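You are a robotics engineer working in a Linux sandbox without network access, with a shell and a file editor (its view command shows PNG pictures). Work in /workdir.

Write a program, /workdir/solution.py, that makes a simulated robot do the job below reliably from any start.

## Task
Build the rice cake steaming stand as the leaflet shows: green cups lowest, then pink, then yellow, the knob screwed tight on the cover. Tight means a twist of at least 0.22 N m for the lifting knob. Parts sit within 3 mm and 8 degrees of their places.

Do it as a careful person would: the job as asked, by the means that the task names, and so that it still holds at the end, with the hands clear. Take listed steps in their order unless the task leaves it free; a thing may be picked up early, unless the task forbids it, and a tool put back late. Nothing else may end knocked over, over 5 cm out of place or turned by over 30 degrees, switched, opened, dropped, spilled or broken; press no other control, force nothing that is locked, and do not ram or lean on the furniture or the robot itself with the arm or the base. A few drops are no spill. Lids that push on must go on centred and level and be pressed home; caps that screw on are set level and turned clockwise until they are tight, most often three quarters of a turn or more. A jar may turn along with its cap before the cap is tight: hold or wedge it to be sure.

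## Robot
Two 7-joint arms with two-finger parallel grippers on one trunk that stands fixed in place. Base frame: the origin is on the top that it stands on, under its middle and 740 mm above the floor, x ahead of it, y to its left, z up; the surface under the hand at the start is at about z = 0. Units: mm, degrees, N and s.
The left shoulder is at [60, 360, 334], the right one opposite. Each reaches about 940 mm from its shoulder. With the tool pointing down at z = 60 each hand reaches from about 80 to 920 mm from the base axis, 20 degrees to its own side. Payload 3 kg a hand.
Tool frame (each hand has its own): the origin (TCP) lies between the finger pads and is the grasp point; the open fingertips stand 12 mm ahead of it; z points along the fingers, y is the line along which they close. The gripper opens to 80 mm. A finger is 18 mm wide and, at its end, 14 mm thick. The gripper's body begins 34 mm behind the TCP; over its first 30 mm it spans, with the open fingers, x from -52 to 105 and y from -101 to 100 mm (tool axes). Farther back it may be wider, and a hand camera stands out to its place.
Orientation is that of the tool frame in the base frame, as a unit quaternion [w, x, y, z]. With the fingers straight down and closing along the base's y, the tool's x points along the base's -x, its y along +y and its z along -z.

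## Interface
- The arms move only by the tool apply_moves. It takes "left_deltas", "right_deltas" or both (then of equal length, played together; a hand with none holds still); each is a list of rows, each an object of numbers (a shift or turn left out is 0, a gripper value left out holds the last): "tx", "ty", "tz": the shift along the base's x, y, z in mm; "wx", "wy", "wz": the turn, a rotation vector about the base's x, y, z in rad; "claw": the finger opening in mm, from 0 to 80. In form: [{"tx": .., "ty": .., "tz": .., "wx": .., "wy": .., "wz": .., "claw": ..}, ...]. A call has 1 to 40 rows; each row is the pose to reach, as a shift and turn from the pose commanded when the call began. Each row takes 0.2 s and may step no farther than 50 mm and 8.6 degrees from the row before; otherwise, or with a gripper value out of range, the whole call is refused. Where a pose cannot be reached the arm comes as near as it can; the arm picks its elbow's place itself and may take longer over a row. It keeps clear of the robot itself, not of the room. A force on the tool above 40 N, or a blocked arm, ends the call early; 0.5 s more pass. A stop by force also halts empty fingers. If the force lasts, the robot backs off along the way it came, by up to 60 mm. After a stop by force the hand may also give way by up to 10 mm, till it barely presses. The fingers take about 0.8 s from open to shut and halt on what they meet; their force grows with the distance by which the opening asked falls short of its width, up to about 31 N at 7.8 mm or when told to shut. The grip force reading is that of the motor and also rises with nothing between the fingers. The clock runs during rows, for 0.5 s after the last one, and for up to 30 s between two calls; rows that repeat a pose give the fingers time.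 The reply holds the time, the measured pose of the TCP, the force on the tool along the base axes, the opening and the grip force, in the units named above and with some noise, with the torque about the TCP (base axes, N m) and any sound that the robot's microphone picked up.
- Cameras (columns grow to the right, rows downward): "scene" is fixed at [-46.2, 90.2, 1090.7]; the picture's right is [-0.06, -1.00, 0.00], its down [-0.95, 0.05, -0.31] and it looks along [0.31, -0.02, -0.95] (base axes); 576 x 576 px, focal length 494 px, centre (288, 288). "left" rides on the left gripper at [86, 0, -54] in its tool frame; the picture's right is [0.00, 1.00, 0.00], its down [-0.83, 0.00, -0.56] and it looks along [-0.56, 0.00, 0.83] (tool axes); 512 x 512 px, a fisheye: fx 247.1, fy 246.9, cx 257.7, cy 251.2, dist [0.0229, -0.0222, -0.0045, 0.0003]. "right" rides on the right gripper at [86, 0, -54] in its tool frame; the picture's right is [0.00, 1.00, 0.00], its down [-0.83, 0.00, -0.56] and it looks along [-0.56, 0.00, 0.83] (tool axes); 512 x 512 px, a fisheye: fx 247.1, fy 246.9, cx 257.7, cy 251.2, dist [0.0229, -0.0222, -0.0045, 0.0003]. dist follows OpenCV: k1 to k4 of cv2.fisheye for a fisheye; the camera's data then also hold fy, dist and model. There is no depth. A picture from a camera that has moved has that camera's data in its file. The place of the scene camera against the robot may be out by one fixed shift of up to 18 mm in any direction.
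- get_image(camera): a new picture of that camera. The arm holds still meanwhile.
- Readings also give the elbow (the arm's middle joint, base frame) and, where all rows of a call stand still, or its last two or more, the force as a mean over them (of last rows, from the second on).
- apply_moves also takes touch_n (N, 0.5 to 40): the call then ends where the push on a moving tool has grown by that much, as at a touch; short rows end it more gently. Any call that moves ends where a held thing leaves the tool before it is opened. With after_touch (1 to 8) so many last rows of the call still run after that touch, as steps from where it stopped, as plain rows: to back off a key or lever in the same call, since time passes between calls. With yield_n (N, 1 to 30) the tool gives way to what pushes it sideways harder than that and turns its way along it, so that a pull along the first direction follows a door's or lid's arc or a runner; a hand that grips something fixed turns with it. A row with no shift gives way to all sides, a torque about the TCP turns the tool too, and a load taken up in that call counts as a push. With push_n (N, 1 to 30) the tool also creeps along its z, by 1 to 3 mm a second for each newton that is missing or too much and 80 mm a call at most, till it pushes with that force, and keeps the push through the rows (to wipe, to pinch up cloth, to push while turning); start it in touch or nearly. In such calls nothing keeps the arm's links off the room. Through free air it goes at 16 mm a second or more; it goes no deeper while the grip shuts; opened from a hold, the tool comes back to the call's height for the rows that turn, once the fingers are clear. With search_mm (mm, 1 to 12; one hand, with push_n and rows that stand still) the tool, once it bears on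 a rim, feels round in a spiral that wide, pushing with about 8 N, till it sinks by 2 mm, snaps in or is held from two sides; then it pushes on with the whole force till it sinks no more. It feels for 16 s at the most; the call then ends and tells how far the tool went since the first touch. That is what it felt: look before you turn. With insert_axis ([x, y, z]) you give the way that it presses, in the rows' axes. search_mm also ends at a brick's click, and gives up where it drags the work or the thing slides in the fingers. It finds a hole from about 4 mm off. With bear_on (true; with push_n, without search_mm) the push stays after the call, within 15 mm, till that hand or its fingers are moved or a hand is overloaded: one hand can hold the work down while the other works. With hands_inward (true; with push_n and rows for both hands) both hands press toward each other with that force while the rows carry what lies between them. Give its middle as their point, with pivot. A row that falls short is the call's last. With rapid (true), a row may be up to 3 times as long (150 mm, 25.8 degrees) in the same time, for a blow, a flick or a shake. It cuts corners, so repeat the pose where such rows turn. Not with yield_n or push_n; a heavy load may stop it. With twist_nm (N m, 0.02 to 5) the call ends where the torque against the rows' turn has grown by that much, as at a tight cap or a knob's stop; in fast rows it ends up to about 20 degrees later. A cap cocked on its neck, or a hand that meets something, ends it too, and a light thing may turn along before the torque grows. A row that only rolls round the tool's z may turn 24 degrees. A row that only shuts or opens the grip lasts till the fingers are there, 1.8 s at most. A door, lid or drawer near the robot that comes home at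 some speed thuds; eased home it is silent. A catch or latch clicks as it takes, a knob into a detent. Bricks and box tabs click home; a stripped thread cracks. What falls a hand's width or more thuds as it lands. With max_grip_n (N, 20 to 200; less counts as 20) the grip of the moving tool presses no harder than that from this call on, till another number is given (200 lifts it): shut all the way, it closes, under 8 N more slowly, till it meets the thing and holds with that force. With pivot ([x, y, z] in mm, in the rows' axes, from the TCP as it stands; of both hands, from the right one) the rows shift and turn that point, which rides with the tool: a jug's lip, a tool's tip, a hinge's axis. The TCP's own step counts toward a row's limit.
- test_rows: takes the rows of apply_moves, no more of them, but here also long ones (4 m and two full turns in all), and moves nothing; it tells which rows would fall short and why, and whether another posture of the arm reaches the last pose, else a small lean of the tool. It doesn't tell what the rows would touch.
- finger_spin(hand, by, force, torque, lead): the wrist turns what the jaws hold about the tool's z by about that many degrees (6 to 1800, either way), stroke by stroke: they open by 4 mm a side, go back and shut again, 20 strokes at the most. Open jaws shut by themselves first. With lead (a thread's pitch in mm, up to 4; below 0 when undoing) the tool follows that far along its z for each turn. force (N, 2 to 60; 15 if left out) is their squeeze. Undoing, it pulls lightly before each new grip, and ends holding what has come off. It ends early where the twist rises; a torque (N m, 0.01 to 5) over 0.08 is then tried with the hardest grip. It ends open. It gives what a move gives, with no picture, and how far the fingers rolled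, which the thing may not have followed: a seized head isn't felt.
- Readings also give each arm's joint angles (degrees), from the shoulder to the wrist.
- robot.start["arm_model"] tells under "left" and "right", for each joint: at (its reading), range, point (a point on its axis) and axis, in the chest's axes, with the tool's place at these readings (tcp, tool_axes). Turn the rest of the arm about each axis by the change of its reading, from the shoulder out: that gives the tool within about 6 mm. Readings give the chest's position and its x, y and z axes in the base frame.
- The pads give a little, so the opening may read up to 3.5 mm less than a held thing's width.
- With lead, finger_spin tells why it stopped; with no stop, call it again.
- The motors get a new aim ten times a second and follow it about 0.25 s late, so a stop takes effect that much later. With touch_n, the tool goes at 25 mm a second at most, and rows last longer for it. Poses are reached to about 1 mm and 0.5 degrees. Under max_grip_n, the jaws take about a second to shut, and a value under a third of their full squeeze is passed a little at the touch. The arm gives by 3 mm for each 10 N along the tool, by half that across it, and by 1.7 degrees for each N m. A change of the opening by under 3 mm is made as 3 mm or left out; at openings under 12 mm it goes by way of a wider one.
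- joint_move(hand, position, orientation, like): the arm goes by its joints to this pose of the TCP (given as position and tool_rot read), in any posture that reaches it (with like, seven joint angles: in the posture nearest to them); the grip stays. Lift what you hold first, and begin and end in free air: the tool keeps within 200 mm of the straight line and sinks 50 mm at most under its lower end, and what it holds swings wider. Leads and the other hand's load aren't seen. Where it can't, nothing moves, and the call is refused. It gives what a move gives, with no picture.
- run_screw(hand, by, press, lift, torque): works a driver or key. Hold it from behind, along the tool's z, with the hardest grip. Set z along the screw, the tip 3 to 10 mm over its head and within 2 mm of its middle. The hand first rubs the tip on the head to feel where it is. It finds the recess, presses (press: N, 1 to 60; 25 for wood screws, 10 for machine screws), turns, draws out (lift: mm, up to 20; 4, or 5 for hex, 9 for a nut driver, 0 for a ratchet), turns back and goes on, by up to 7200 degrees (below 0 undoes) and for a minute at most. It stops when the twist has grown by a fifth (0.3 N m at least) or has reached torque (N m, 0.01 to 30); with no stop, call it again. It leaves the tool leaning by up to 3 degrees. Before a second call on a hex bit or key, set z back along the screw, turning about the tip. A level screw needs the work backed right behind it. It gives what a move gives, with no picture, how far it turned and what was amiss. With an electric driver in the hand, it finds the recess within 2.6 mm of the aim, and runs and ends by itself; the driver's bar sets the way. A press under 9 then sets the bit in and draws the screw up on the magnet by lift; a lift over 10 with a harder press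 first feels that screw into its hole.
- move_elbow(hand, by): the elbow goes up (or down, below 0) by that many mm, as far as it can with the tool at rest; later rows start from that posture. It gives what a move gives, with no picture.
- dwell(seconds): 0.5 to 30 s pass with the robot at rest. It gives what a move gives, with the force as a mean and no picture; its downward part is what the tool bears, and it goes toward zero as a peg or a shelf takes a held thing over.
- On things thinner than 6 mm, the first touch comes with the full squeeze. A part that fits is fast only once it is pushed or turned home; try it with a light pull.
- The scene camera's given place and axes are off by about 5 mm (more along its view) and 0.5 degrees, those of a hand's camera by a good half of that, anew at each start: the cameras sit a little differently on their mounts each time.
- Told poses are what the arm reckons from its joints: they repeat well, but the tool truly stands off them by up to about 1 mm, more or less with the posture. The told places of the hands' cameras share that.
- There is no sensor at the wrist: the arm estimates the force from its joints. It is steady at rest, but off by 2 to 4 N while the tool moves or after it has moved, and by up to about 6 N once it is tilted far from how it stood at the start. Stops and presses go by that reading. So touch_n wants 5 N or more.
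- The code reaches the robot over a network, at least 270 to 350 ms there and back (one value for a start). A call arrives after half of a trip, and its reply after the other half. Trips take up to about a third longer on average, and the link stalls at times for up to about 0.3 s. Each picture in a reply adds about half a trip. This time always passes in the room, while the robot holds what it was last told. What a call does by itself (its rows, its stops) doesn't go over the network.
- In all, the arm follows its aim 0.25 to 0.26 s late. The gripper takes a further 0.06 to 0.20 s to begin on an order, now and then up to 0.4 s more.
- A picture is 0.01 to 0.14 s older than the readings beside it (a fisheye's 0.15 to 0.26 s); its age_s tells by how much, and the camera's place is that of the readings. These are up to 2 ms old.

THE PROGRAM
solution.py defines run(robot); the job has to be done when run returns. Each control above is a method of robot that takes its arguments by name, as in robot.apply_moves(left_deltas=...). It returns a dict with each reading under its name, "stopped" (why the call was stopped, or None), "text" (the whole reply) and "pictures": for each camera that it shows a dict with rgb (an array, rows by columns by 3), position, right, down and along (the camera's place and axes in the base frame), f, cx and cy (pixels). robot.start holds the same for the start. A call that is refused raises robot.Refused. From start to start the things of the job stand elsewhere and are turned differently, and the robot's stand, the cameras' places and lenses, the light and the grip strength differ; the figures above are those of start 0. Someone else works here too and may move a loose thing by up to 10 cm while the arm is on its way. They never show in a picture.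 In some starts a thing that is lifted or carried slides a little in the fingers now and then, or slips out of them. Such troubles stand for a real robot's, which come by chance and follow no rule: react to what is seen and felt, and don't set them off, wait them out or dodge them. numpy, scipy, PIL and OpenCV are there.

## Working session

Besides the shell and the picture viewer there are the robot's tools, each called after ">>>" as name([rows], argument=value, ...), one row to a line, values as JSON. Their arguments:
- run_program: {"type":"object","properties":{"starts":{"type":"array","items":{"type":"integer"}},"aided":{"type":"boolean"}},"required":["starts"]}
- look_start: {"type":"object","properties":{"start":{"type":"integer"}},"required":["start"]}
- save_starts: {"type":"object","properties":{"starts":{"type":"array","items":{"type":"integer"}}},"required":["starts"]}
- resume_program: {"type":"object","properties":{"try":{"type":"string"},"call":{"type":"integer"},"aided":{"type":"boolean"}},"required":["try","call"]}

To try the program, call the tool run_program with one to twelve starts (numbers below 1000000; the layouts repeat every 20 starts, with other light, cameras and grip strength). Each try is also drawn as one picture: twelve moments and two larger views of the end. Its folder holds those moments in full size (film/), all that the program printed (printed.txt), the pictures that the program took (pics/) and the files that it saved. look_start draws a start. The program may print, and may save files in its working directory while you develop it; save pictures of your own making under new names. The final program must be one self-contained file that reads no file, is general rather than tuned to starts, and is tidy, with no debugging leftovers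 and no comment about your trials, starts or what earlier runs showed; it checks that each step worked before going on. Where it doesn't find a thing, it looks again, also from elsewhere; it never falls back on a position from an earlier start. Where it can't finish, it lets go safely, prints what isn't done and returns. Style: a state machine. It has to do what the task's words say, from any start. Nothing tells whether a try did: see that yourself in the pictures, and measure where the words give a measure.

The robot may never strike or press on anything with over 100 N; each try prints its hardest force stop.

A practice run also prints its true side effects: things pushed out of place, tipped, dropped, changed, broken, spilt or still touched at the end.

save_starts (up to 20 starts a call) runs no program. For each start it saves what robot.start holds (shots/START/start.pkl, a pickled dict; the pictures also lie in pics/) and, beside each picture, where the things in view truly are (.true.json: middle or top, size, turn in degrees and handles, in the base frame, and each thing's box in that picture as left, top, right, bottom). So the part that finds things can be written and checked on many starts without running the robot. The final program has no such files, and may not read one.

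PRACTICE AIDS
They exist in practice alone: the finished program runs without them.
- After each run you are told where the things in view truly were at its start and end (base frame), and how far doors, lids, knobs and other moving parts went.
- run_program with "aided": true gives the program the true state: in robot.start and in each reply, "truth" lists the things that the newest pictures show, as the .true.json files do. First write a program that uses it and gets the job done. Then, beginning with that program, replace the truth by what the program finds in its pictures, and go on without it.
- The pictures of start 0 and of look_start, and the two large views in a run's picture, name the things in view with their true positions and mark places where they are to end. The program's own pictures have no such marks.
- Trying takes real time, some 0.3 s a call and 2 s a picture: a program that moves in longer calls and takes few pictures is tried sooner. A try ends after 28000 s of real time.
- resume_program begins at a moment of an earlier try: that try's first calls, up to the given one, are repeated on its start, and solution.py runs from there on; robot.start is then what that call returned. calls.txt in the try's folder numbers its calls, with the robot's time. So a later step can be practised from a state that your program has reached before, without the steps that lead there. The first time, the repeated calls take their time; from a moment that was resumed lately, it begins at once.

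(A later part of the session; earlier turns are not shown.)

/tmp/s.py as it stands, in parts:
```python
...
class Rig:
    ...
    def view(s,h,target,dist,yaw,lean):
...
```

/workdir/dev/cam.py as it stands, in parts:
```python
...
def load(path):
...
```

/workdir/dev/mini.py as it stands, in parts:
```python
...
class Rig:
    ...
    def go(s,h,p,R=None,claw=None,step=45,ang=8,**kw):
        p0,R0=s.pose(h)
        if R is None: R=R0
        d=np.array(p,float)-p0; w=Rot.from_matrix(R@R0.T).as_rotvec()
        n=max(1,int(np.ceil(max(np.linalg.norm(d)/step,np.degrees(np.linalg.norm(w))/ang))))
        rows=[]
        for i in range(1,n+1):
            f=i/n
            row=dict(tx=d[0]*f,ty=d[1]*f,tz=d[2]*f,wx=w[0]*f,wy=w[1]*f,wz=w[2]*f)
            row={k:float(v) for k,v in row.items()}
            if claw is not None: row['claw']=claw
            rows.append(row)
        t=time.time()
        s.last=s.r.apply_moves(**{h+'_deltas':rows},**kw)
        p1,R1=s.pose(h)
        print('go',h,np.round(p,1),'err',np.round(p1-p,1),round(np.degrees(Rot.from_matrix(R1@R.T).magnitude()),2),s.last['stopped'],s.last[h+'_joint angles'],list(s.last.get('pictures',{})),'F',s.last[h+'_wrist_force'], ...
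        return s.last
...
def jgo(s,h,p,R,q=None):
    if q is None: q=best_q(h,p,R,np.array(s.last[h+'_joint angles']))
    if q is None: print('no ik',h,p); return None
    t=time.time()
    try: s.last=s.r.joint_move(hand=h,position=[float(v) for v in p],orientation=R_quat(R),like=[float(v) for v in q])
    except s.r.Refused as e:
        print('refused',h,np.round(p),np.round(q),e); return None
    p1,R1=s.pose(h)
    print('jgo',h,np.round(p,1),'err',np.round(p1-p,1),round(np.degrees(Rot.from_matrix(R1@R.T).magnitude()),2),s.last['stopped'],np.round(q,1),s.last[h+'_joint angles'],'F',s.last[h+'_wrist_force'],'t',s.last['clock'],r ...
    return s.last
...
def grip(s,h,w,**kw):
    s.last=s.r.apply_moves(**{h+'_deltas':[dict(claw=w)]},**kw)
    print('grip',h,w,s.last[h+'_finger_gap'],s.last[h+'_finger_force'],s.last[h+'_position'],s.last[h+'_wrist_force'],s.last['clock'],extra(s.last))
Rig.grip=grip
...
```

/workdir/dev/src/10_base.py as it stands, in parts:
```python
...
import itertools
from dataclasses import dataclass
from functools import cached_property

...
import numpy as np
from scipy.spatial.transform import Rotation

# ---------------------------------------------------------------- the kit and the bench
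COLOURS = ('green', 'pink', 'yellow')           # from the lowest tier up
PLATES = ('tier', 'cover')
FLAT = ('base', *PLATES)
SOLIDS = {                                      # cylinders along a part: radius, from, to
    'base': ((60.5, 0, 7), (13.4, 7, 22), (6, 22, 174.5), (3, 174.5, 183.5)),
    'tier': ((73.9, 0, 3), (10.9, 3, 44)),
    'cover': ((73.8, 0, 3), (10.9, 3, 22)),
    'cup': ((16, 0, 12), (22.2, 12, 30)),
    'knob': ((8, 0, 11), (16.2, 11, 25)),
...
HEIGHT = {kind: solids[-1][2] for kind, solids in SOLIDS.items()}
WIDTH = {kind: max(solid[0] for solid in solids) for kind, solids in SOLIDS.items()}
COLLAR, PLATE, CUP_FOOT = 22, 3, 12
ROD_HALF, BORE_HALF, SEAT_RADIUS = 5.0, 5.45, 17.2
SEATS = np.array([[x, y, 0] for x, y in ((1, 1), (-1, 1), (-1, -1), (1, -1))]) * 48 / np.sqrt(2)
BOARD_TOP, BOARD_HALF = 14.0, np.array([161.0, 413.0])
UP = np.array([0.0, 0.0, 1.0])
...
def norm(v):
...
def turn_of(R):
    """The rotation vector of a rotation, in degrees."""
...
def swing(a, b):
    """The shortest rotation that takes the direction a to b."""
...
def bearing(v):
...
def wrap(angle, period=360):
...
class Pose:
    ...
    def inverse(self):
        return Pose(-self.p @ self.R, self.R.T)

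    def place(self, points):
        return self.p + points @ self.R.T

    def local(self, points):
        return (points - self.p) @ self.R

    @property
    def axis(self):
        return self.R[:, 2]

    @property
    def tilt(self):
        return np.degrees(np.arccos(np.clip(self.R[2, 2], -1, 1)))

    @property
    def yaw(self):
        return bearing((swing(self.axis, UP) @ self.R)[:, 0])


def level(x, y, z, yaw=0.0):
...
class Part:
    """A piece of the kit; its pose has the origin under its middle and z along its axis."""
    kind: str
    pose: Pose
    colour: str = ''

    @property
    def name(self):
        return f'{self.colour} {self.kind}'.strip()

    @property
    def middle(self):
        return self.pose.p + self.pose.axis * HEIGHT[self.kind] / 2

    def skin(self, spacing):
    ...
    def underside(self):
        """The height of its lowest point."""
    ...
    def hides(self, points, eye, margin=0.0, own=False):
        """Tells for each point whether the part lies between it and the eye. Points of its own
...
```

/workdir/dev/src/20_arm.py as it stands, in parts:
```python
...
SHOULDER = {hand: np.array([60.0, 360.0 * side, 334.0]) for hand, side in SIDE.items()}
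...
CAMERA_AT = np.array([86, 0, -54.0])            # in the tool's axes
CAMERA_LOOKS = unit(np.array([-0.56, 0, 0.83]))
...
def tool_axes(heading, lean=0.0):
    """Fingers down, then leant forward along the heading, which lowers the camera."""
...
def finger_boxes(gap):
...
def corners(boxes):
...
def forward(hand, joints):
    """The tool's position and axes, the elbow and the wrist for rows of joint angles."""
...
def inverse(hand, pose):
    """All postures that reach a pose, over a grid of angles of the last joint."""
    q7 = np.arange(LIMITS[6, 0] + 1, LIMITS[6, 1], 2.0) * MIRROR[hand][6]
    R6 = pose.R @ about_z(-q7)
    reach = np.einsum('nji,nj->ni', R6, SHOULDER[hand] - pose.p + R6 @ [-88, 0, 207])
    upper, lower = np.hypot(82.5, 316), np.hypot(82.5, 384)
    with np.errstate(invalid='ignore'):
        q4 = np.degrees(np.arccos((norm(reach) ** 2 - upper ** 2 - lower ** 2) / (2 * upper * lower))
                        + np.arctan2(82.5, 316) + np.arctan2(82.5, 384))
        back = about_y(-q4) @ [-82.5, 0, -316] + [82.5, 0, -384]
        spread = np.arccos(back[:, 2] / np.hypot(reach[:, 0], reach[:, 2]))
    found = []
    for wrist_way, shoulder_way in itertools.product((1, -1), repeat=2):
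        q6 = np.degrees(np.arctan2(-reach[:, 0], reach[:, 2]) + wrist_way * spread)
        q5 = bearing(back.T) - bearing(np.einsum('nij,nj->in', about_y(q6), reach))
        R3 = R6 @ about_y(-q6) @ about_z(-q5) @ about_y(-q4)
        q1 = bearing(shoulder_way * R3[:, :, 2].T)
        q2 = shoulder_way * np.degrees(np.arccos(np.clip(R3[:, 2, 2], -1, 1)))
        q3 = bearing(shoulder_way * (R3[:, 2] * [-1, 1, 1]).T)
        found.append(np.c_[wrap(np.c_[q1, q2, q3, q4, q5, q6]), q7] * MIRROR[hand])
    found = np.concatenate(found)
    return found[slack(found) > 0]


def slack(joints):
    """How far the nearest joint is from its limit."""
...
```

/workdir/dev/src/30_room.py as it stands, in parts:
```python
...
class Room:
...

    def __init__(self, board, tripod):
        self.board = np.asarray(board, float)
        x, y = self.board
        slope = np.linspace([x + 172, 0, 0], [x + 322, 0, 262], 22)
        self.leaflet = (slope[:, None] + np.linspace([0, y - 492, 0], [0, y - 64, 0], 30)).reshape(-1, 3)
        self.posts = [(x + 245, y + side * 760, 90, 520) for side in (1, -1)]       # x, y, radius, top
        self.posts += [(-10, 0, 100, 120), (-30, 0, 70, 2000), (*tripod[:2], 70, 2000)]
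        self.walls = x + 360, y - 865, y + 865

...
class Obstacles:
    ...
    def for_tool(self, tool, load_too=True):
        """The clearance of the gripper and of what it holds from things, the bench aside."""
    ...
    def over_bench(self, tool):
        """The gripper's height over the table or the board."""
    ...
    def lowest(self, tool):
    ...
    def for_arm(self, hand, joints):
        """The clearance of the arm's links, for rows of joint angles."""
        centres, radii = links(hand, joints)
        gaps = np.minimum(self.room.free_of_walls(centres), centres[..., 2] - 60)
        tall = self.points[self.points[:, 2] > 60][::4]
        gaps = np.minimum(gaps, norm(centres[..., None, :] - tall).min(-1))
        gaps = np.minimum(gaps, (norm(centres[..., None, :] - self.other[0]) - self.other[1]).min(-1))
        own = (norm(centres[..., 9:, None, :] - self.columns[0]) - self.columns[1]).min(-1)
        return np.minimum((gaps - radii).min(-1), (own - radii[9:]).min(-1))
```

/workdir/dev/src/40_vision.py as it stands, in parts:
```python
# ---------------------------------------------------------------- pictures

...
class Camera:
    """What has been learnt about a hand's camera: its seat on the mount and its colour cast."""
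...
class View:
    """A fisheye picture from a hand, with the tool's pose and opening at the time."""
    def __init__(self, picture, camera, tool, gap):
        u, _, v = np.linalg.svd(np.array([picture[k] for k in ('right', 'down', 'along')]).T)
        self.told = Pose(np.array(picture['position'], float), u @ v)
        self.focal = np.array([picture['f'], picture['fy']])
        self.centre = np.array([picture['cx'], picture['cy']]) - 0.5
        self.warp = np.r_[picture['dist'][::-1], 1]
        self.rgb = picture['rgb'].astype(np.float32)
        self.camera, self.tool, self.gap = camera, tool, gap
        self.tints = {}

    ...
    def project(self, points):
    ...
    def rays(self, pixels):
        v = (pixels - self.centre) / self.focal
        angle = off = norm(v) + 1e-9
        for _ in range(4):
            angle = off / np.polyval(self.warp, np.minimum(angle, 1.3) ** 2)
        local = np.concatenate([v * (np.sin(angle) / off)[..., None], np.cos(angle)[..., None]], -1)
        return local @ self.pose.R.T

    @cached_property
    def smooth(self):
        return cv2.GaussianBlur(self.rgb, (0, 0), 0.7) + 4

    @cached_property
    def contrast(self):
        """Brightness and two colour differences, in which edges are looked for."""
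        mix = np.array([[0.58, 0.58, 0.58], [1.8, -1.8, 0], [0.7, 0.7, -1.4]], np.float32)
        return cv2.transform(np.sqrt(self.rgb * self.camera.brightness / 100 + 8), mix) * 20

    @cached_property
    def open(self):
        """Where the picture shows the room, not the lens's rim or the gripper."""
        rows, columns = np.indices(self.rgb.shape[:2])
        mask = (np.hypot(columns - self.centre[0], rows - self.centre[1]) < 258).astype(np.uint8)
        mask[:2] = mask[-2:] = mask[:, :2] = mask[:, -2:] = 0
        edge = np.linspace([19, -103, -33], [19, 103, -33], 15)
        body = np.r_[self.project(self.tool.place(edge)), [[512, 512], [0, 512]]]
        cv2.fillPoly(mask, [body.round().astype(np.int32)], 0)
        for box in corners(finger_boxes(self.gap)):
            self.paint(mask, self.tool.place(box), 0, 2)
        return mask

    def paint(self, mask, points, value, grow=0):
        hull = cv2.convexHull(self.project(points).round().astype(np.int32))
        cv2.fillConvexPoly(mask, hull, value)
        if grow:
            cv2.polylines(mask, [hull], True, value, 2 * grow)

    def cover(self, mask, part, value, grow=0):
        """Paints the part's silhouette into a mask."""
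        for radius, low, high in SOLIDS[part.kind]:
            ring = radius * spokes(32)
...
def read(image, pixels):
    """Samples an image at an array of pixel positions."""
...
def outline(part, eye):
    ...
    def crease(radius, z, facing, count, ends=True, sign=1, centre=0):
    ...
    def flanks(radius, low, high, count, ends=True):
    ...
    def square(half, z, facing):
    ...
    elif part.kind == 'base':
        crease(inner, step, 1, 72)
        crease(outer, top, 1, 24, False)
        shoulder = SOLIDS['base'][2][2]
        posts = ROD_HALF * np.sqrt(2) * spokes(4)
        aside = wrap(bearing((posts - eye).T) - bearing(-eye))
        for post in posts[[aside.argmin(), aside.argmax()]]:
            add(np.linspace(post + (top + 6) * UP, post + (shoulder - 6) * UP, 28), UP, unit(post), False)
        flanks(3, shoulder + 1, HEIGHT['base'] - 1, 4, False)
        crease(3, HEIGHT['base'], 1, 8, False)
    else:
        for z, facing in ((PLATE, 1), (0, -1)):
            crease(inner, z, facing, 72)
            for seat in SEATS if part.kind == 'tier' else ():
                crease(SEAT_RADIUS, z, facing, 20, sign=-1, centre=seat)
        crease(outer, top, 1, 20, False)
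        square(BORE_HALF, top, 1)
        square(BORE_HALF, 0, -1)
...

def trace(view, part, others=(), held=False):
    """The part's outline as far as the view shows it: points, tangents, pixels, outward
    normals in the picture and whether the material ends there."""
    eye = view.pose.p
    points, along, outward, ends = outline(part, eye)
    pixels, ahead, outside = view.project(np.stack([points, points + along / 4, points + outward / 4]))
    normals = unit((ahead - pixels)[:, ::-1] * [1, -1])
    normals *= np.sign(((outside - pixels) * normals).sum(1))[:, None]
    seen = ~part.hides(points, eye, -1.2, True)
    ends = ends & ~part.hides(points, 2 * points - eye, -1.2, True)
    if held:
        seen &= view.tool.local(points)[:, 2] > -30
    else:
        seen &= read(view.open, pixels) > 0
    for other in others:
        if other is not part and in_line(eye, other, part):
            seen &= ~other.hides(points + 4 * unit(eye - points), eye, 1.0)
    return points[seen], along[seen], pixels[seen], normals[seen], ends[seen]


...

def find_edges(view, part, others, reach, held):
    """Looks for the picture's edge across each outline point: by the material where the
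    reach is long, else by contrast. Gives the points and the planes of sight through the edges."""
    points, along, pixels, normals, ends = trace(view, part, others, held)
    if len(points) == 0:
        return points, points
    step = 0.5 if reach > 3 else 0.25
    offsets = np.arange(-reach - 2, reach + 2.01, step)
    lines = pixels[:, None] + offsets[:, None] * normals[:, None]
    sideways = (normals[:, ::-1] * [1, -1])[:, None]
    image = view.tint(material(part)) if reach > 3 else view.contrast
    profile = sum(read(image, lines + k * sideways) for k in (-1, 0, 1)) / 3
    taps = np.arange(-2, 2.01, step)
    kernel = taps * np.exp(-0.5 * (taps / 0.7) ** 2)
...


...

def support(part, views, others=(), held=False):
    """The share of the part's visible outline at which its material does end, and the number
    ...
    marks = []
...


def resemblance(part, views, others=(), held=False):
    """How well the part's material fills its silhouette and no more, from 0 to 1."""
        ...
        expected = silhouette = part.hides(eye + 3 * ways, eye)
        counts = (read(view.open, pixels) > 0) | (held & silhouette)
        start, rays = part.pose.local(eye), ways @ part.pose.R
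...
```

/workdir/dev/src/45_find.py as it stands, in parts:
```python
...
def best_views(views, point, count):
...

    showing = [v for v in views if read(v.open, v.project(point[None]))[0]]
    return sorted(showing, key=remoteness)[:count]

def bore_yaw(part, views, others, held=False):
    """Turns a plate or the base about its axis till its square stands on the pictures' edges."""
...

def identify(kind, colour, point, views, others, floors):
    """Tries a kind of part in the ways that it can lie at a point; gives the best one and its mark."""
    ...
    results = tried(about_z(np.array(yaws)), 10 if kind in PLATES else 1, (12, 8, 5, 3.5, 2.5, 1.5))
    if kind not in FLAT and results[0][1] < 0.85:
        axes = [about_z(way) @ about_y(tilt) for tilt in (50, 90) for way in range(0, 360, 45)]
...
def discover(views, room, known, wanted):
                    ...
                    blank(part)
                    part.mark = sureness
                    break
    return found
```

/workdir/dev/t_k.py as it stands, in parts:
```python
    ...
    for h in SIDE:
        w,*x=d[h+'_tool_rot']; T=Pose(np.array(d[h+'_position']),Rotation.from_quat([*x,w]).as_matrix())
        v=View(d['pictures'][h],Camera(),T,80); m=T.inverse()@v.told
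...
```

```bash
cd /workdir/dev; python3 - <<'E'
p='src/20_arm.py'; s=open(p).read()
s=s.replace("LIMITS[6, 1], 2.0)","LIMITS[6, 1], 1.0)")
open(p,'w').write(s)

p='src/30_room.py'; s=open(p).read()
s=s.replace('''    def __init__(self, board, tripod):
        self.board = np.asarray(board, float)
        x, y = self.board
''','''    def __init__(self, board, tripod, doubt=0.0):
        self.board, self.tripod, self.doubt = np.asarray(board, float), tripod, doubt
        x, y = self.board
''')
s=s.replace("y + side * 760, 90, 520) for side in (1, -1)]       # x, y, radius, top","y + side * (760 - doubt), 90, 520) for side in (1, -1)]     # x, y, radius, top")
s=s.replace("self.walls = x + 360, y - 865, y + 865","self.walls = x + 360, y - 865 + doubt, y + 865 - doubt")
s=s.replace("centres[..., 2] - 60)","centres[..., 2] - 30)")
open(p,'w').write(s)

p='src/40_vision.py'; s=open(p).read()
a=s.index("    @cached_property\n    def open"); b=s.index("    def paint")
s=s[:a]+'''    @cached_property
    def frame(self):
        """Where the picture shows neither the lens's rim nor the gripper's body."""
        rows, columns = np.indices(self.rgb.shape[:2])
        mask = (np.hypot(columns - self.centre[0], rows - self.centre[1]) < 258).astype(np.uint8)
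        mask[:2] = mask[-2:] = mask[:, :2] = mask[:, -2:] = 0
        edge = np.linspace([19, -103, -33], [19, 103, -33], 15)
        body = np.r_[self.project(self.tool.place(edge)), [[512, 512], [0, 512]]]
        cv2.fillPoly(mask, [body.round().astype(np.int32)], 0)
        return mask

    @cached_property
    def open(self):
        """Where it doesn't show the fingers either."""
        mask = self.frame.copy()
        for box in corners(finger_boxes(self.gap)):
            self.paint(mask, self.tool.place(box), 0, 2)
        return mask

    def shows(self, points):
        pixels = self.project(points)
        between = np.abs(self.tool.local(points)[:, 1]) < self.gap / 2 - 1
        return np.where(between, read(self.frame, pixels), read(self.open, pixels)) > 0

'''+s[b:]
s=s.replace("def trace(view, part, others=(), held=False):","def trace(view, part, others=()):")
s=s.replace('''    if held:
        seen &= view.tool.local(points)[:, 2] > -30
    else:
        seen &= read(view.open, pixels) > 0
''','')
s=s.replace("seen = ~part.hides(points, eye, -1.2, True)","seen = view.shows(points) & ~part.hides(points, eye, -1.2, True)")
s=s.replace("def find_edges(view, part, others, reach, held):","def find_edges(view, part, others, reach):")
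s=s.replace("trace(view, part, others, held)","trace(view, part, others)").replace("find_edges(view, part, others, reach, held)","find_edges(view, part, others, reach)")
s=s.replace("def support(part, views, others=(), held=False):","def support(part, views, others=()):").replace("def resemblance(part, views, others=(), held=False):","def resemblance(part, views, others=()):")
s=s.replace("counts = (read(view.open, pixels) > 0) | (held & silhouette)","counts = view.shows(eye + ways)")
s=s.replace("""        flanks(3, shoulder + 1, HEIGHT['base'] - 1, 4, False)
        crease(3, HEIGHT['base'], 1, 8, False)""","""        if eye[2] - shoulder > 2 * norm(eye[:2]):
            square(ROD_HALF, shoulder - ROD_CHAMFER, 1)
        flanks(3, shoulder + 1, HEIGHT['base'] - 1, 4, False)
        crease(3, HEIGHT['base'], 1, 12, False)""")
open(p,'w').write(s)

p='src/45_find.py'; s=open(p).read()
s=s.replace("def bore_yaw(part, views, others, held=False):","def bore_yaw(part, views, others):").replace("trace(view, part, others, held)","trace(view, part, others)")
s=s.replace("showing = [v for v in views if read(v.open, v.project(point[None]))[0]]","showing = [view for view in views if view.shows(point[None])[0]]")
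s=s.replace("results[0][1] < 0.85:","results[0][1] < sure:").replace("def identify(kind, colour, point, views, others, floors):","def identify(kind, colour, point, views, others, floors, sure=0.75):")
s=s.replace("                    part.mark = sureness\n","                    part.checked = part.kind in FLAT or (sureness > 0.6 and tint != 'black' and part.pose.tilt < 5)\n")
open(p,'w').write(s)

p='src/10_base.py'; s=open(p).read()
s=s.replace("ROD_HALF, BORE_HALF, SEAT_RADIUS = 5.0, 5.45, 17.2","ROD_HALF, ROD_CHAMFER, BORE_HALF, SEAT_RADIUS = 5.0, 3.0, 5.45, 17.2")
s=s.replace("    colour: str = ''\n","    colour: str = ''\n    checked: bool = False       # whether it is certain which way up it lies\n")
s=s.replace("FLAT = ('base', *PLATES)\n","""FLAT = ('base', *PLATES)
LEAFLET = [('base', ''), *(sort for colour in COLOURS for sort in [('tier', '')] + [('cup', colour)] * 4),
           ('cover', ''), ('knob', '')]
""")
s=s.replace("""    @property
    def name(self):""","""    @property
    def sort(self):
        return self.kind, self.colour

    @property
    def name(self):""")
s=s.replace("from dataclasses import dataclass\n","from dataclasses import dataclass, replace\n")
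s=s.replace("from scipy.spatial.transform import Rotation\n","from scipy.sparse.csgraph import shortest_path\nfrom scipy.spatial.transform import Rotation\n")
open(p,'w').write(s)
E
cat > src/50_hand.py <<'E'
# ---------------------------------------------------------------- driving a hand

class Setback(Exception):
    """A step did not go as planned."""


class Hand:
    """One arm with its gripper and camera."""

    def __init__(self, robot, name, readings):
        self.robot, self.name, self.readings = robot, name, readings
        self.camera = Camera()
        self.load = None        # the part that it holds, with its pose in the tool's axes
        self.home = None        # the posture in which it waits
        self.shunned = []       # postures that the arm would not work in

    def reading(self, name):
        return np.array(self.readings[f'{self.name}_{name}'], float)

    @property
    def tool(self):
        return Pose(self.reading('position'), Rotation.from_quat(np.roll(self.reading('tool_rot'), -1)).as_matrix())

    @property
    def joints(self):
        return self.reading('joint angles')

    @property
    def gap(self):
        return float(self.reading('finger_gap'))

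    @property
    def carried(self):
        """What it holds, as it is in the room."""
        return replace(self.load, pose=self.tool @ self.load.pose)

    def call(self, control, **arguments):
        try:
            reply = getattr(self.robot, control)(**arguments)
        except self.robot.Refused as refusal:
            raise Setback(f'{control} was refused: {refusal}') from refusal
        self.readings.update(reply)
        if 'left the tool' in (reply['stopped'] or ''):
            raise Setback(f'something slipped out of the {self.name} hand')
        return reply

    def play(self, rows, **options):
        return self.call('apply_moves', **{f'{self.name}_deltas': rows}, **options)['stopped']

    def grip(self, opening, **options):
        self.play([{'claw': float(opening)}], **options)

    def slide(self, target, step=35.0, **options):
        """Moves the tool along a straight line; tells whether a touch stopped it."""
        tool = self.tool
        shift, spin = target.p - tool.p, turn_of(target.R @ tool.R.T)
        count = int(np.clip(np.ceil(max(norm(shift) / step, norm(spin) / 7)), 1, 40))
        rows = np.linspace(0, np.r_[shift, np.radians(spin)], count + 1)[1:].tolist()
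        return bool(self.play([dict(zip(('tx', 'ty', 'tz', 'wx', 'wy', 'wz'), row)) for row in rows], **options))

    def go(self, target, step=35.0, **options):
        """A straight move that has to arrive."""
        joints = self.joints
        if self.slide(target, step, **options):
            raise Setback(f'the {self.name} hand met something on its way')
        if norm(self.tool.p - target.p) > 4 or norm(turn_of(target.R @ self.tool.R.T)) > 3:
            self.shunned.append(joints)
            raise Setback(f'the {self.name} hand fell short')

    def travel(self, route):
        """Goes through a row of postures, in steps that leave the arm no choice of way."""
        for start, goal in zip([self.joints, *route], route):
            count = int(np.ceil(np.abs(goal - start).max() / (45 if self.load else 70)))
            for joints in np.linspace(start, goal, count + 1)[1:]:
                p, R = forward(self.name, joints)[:2]
                try:
                    reply = self.call('joint_move', hand=self.name, position=p.tolist(), like=joints.tolist(),
                                      orientation=np.roll(Rotation.from_matrix(R).as_quat(), 1).tolist())
                except Setback as setback:
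                    self.shunned += [route[-1]] if setback.__cause__ else []
                    raise
                if reply['stopped']:
                    raise Setback(f'the {self.name} arm was stopped on its way')

    def look(self):
        picture = self.robot.get_image(camera=self.name)['pictures'][self.name]
        return View(picture, self.camera, self.tool, self.gap)


# ---------------------------------------------------------------- planning

HEADROOM = 68                   # loads are carried this high, above all that lies about


@dataclass(eq=False)
class Reach:
    """A way to a piece of work: the arm goes to the first pose by its joints, and on from there
    in straight lines."""
    path: list
    cost: float = 0.0
    aim: object = None          # what it is for: a hold on a part, or a place for one
    joints: np.ndarray = None


def discomfort(hand, joints):
    elbow = forward(hand.name, joints)[2]
    cost = 3 * np.maximum(0, 22 - slack(joints)) + 0.25 * np.maximum(0, 640 - elbow[:, 2])
    cost += 0.4 * np.maximum(0, np.abs(joints[:, [2, 4]]) - 35).sum(1)
    return cost + sum(300 * (np.abs(joints - bad).max(1) < 20) for bad in hand.shunned)


def best_posture(hand, obstacles, path):
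    """The posture to begin a path in, and its cost."""
    chain = [inverse(hand.name, path[0])]
    cost = 0.08 * np.abs(chain[0] - hand.joints).sum(1)
    for pose in path[1:]:
        postures = inverse(hand.name, pose)
        if not len(postures) or not len(cost):
            return None, np.inf
        apart = (np.abs(chain[-1][:, None] - postures) * [0.4, 1, 0.4, 1, 1, 1, 1]).max(-1)
        chain.append(postures[apart.argmin(1)])
        cost = cost + np.where(apart.min(1) < 45, np.maximum(0, apart.min(1) - 20), np.inf)
    cost = cost + np.max([discomfort(hand, postures) for postures in chain], axis=0)
    few = np.argsort(cost)[:60:4]
    if not len(few):
        return None, np.inf
    gaps = obstacles.for_arm(hand.name, np.array([chain[0][few], chain[-1][few]])).min(0)
    cost = np.where(gaps > 0, cost[few] + 2 * np.maximum(0, 25 - gaps), np.inf)
    return chain[0][few[cost.argmin()]], cost.min()


def clearance(obstacles, path):
    """How near the gripper comes to things on the last leg of a path, or its load before that."""
    work, above = path[-1], path[max(len(path) - 2, 0)]
    gap = min(obstacles.for_tool(work, False), 4 * obstacles.over_bench(work))
    if gap > 0:
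        gap = min(gap, obstacles.for_tool(path[0]))
    if gap > 0 and above is not work:
        gap = min(gap, *(obstacles.for_tool(work + (above.p - work.p) * share, False) for share in (0.3, 0.6)))
    return gap


def best_reach(hand, obstacles, options, least=2.5, ample=14.0):
    """The cheapest of some reaches that is clear of things and within the arm's range."""
    def awkward(option):
        tool = option.path[-1]
        natural = bearing(tool.p - SHOULDER[hand.name])
        return 0.08 * abs(wrap(bearing(-tool.R[:, 0]) - natural))

    best, postures_tried = Reach([], np.inf), 0
    for option in sorted(options, key=lambda option: option.cost + awkward(option)):
        cost = option.cost + awkward(option)
        if cost >= best.cost or (best.path and postures_tried > 30):
            break
        gap = clearance(obstacles, option.path)
        cost += 100 * max(0, 1 - gap / ample) ** 2
        if gap >= least and cost < best.cost:
            joints, strain = best_posture(hand, obstacles, option.path)
            postures_tried += 1
            if cost + strain < best.cost:
                best = replace(option, cost=cost + strain, joints=joints)
    return best if best.path else None


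def find_route(hand, obstacles, goal, dice):
    """A row of postures that leads clear of everything from where the arm is to a goal."""
    start = hand.joints
    ends = [Pose(*forward(hand.name, joints)[:2]) for joints in (start, goal)]
    end_gaps = [(tool.p, obstacles.for_tool(tool), obstacles.for_arm(hand.name, joints), obstacles.lowest(tool))
                for tool, joints in zip(ends, (start, goal))]
    headroom = HEADROOM + obstacles.room.doubt

    def passable(a, b):
        p, R = forward(hand.name, np.linspace(a, b, 9))[:2]
        length = norm(np.diff(p, axis=0)).sum() + 100 * norm(np.diff(R, axis=0).reshape(8, 9)).sum()
        joints = np.linspace(a, b, 2 + int(length / 22))
        p, R = forward(hand.name, joints)[:2]
        wanted = np.array([22.0, 15.0, headroom])
        for at, *gaps in end_gaps:
            wanted = np.minimum(wanted, np.array(gaps) - 3 + 0.2 * norm(p - at)[:, None])
        if R[:, 2, 2].max() > -0.45 or (obstacles.for_arm(hand.name, joints) < wanted[:, 1]).any():
            return False
        return all(obstacles.lowest(tool) >= low and obstacles.for_tool(tool) >= gap
                   for tool, (gap, _, low) in zip(map(Pose, p, R), wanted))

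    nodes, verdicts = [start, goal], {}
    for share, height, scatter in ((0, 0, 0), (3, 270, 0), (12, 350, 70), (40, 420, 160)):
        for at in np.linspace(0, 1, share):
            joints = start + at * (goal - start)
            p, R = forward(hand.name, joints)[:2]
            p = np.r_[p[:2] + dice.normal(0, scatter, 2), max(p[2], height - dice.uniform(0, 1.5) * scatter)]
            postures = inverse(hand.name, Pose(p, R if dice.random() < 0.5 else swing(R[:, 2], -UP) @ R))
            if len(postures):
                nodes.append(postures[(norm(postures - joints) + discomfort(hand, postures)).argmin()])
        lengths = norm(np.array(nodes)[:, None] - nodes) + 25
        for _ in range(60):
            for (a, b), verdict in verdicts.items():
                lengths[a, b] = lengths[b, a] = lengths[a, b] * verdict
            before = shortest_path(lengths, indices=0, return_predecessors=True)[1]
            if before[1] < 0:
                break
            way = [1]
            while way[0]:
                way.insert(0, before[way[0]])
            for a, b in zip(way, way[1:]):
                if (a, b) not in verdicts:
                    verdicts[a, b] = passable(nodes[a], nodes[b])
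                if not verdicts[a, b]:
                    break
            else:
                return [nodes[index] for index in way[1:]]
    hand.shunned.append(goal)
    raise Setback(f'the {hand.name} arm finds no clear way')


def viewpoints(point, distance, headings, leans, cost=lambda heading, lean: 0):
    """Reaches from which the camera has a point in the middle of its picture."""
    for heading, lean in itertools.product(headings, leans):
        R = tool_axes(heading, lean)
        yield Reach([Pose(point - R @ (CAMERA_AT + distance * CAMERA_LOOKS), R)], cost(heading, lean))


E
cat > src/55_grasps.py <<'E'
# ---------------------------------------------------------------- holds and places

HOLD_HEIGHT = {'cup': 27.5, 'tier': 36.0, 'cover': 18.0, 'knob': 21.0}     # of the TCP on a part
HOLD_WIDTH = {'cup': 43.0, 'tier': 21.6, 'cover': 21.6, 'knob': 32.2}
OPENING = {'cup': 56.0, 'tier': 44.0, 'cover': 44.0, 'knob': 48.0}
RESTING_TILTS = (54, 90, 180)   # besides upright
PALM = 32.0                     # how far behind the TCP the rod's tip may come


def over(tool, part):
    """The pose straight above a tool's, in which the part that it holds clears the others."""
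    return tool + max(45, HEADROOM + 6 - part.underside()) * UP


def working_holds(part):
    """Holds in which a part can go onto the stand. Cups are held aslant, so that the gripper
    leans away from the rod."""
    leans = {22: 0, 26: 25, 30: 50} if part.kind == 'cup' else {0: 0}
    for lean, heading in itertools.product(leans, range(0, 360, 10)):
        hold = Pose(HOLD_HEIGHT[part.kind] * UP, tool_axes(heading, lean))
        tool = part.pose @ hold
        if tool.axis[2] < -0.55 and abs(tool.R[2, 1]) < 0.25:
            yield Reach([over(tool, part), tool], leans[lean] + 150 * abs(tool.R[2, 1]) * (part.kind not in PLATES), hold)


def settling(load):
    """The leans of the tool at which a load can be set down, each with a cost for how far from
    upright it will lie."""
    leans = np.arange(-46, 31, 2.0)
    tilts = np.degrees(np.arccos(np.clip((tool_axes(0, leans) @ load.pose.axis)[:, 2], -1, 1)))
    for goal in (0,) if load.kind in PLATES else (0, *RESTING_TILTS):
        miss = np.abs(tilts - goal)
        if miss.min() < (10 if goal else 14):
            yield leans[miss.argmin()], 2 * goal + 4 * miss.min() + 0.5 * abs(leans[miss.argmin()])


def shifting_holds(part):
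    """Any holds with the fingers closing level, to put a part down better."""
    askew = 15 < part.pose.tilt < 165
    headings = bearing(part.pose.axis) + np.array([0, 180]) if askew else range(0, 360, 20)
    leans = range(-20, 21, 10) if part.kind in PLATES else range(-46, 31, 4 if askew else 12)
    height = HOLD_HEIGHT[part.kind] if part.kind in PLATES else np.mean(SOLIDS[part.kind][1][1:])
    for heading, lean in itertools.product(headings, leans):
        tool = Pose(part.pose.place(height * UP), tool_axes(heading, lean))
        if part.kind not in PLATES:
            tool += UP * (3 + max(0, 17 - tool.p[2]))
        costs = [cost for _, cost in settling(replace(part, pose=tool.inverse() @ part.pose))]
        if costs:
            yield Reach([over(tool, part), tool], min(costs) + 0.5 * abs(lean), part.pose.inverse() @ tool)


def free_places(load, room, parts):
    """Places on the board where a load can be put down and is easy to take up again."""
    spots = np.mgrid[270:490:35, -350:351:35].reshape(2, -1).T + [0, room.board[1]]
    spots = spots[(np.abs(spots - room.board) < BOARD_HALF - WIDTH[load.kind] - 25).all(1)]
    gaps = np.min([norm(spots - x.middle[:2]) - WIDTH[x.kind] for x in parts], axis=0) - WIDTH[load.kind]
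    costs = np.maximum(0, 90 - gaps) + 0.1 * np.abs(spots[:, 1] - room.board[1]) + 0.2 * np.abs(spots[:, 0] - 420)
    costs += sum(0.5 * np.maximum(0, 340 - norm(spots - shoulder[:2])) for shoulder in SHOULDER.values())
    few = [index for index in np.argsort(costs) if gaps[index] > 20][:12]
    for index, (lean, cost), heading in itertools.product(few, settling(load), range(0, 360, 30)):
        part = replace(load, pose=Pose(np.zeros(3), tool_axes(heading, lean)) @ load.pose)
        part.pose += np.r_[spots[index] - part.middle[:2], BOARD_TOP - part.underside()]
        tool = part.pose @ load.pose.inverse()
        yield Reach([over(tool, part), tool], cost + costs[index], part.pose)


def next_places(stack, kind):
    """Where the next part of a kind can go on the stand."""
    base = stack[0]
    plates = [part for part in stack if part.kind in PLATES]
    if kind == 'cup':
        seats = [level(*plates[-1].pose.place(seat + (PLATE - CUP_FOOT) * UP)) for seat in SEATS]
        return [seat for seat in seats if all(norm(part.pose.p - seat.p) > 15 for part in stack)]
    height = COLLAR + sum(HEIGHT[plate.kind] for plate in plates)
    return [level(*base.pose.place(height * UP), base.pose.yaw)]


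def placings(load, stack):
    """Reaches that take a load to its place on the stand."""
    base, back = stack[0], load.pose.inverse()
    tip = base.pose.p[2] + HEIGHT['base']
    for place in next_places(stack, load.kind):
        ahead = bearing(-(place @ back).R[:, 0])
        if load.kind == 'cup':
            inward = bearing(base.pose.p - place.p)
            turns = {inward + off - ahead: 1.5 * abs(off) for off in (0, -8, 8, -16, 16, -24, 24)}
        else:
            turns = dict.fromkeys(range(0, 360, 90 if load.kind in PLATES else 30), 0)
        for angle, cost in turns.items():
            aim = place @ level(0, 0, 0, angle)
            tool = aim @ back
            if load.kind == 'cup':
                path = [tool + 45 * UP, tool]
            else:
                above = tool + (tip + 16 - aim.p[2]) * UP
                path = [above, tool + max(0, tip - PALM - tool.p[2]) * UP]
                if load.kind in PLATES:     # first with the camera over the rod, which the plate would hide
                    path.insert(0, above + -96 * tool.R[:, 0] * [1, 1, 0])
            yield Reach(path, cost, aim)


E
```

```text
(no output)
```

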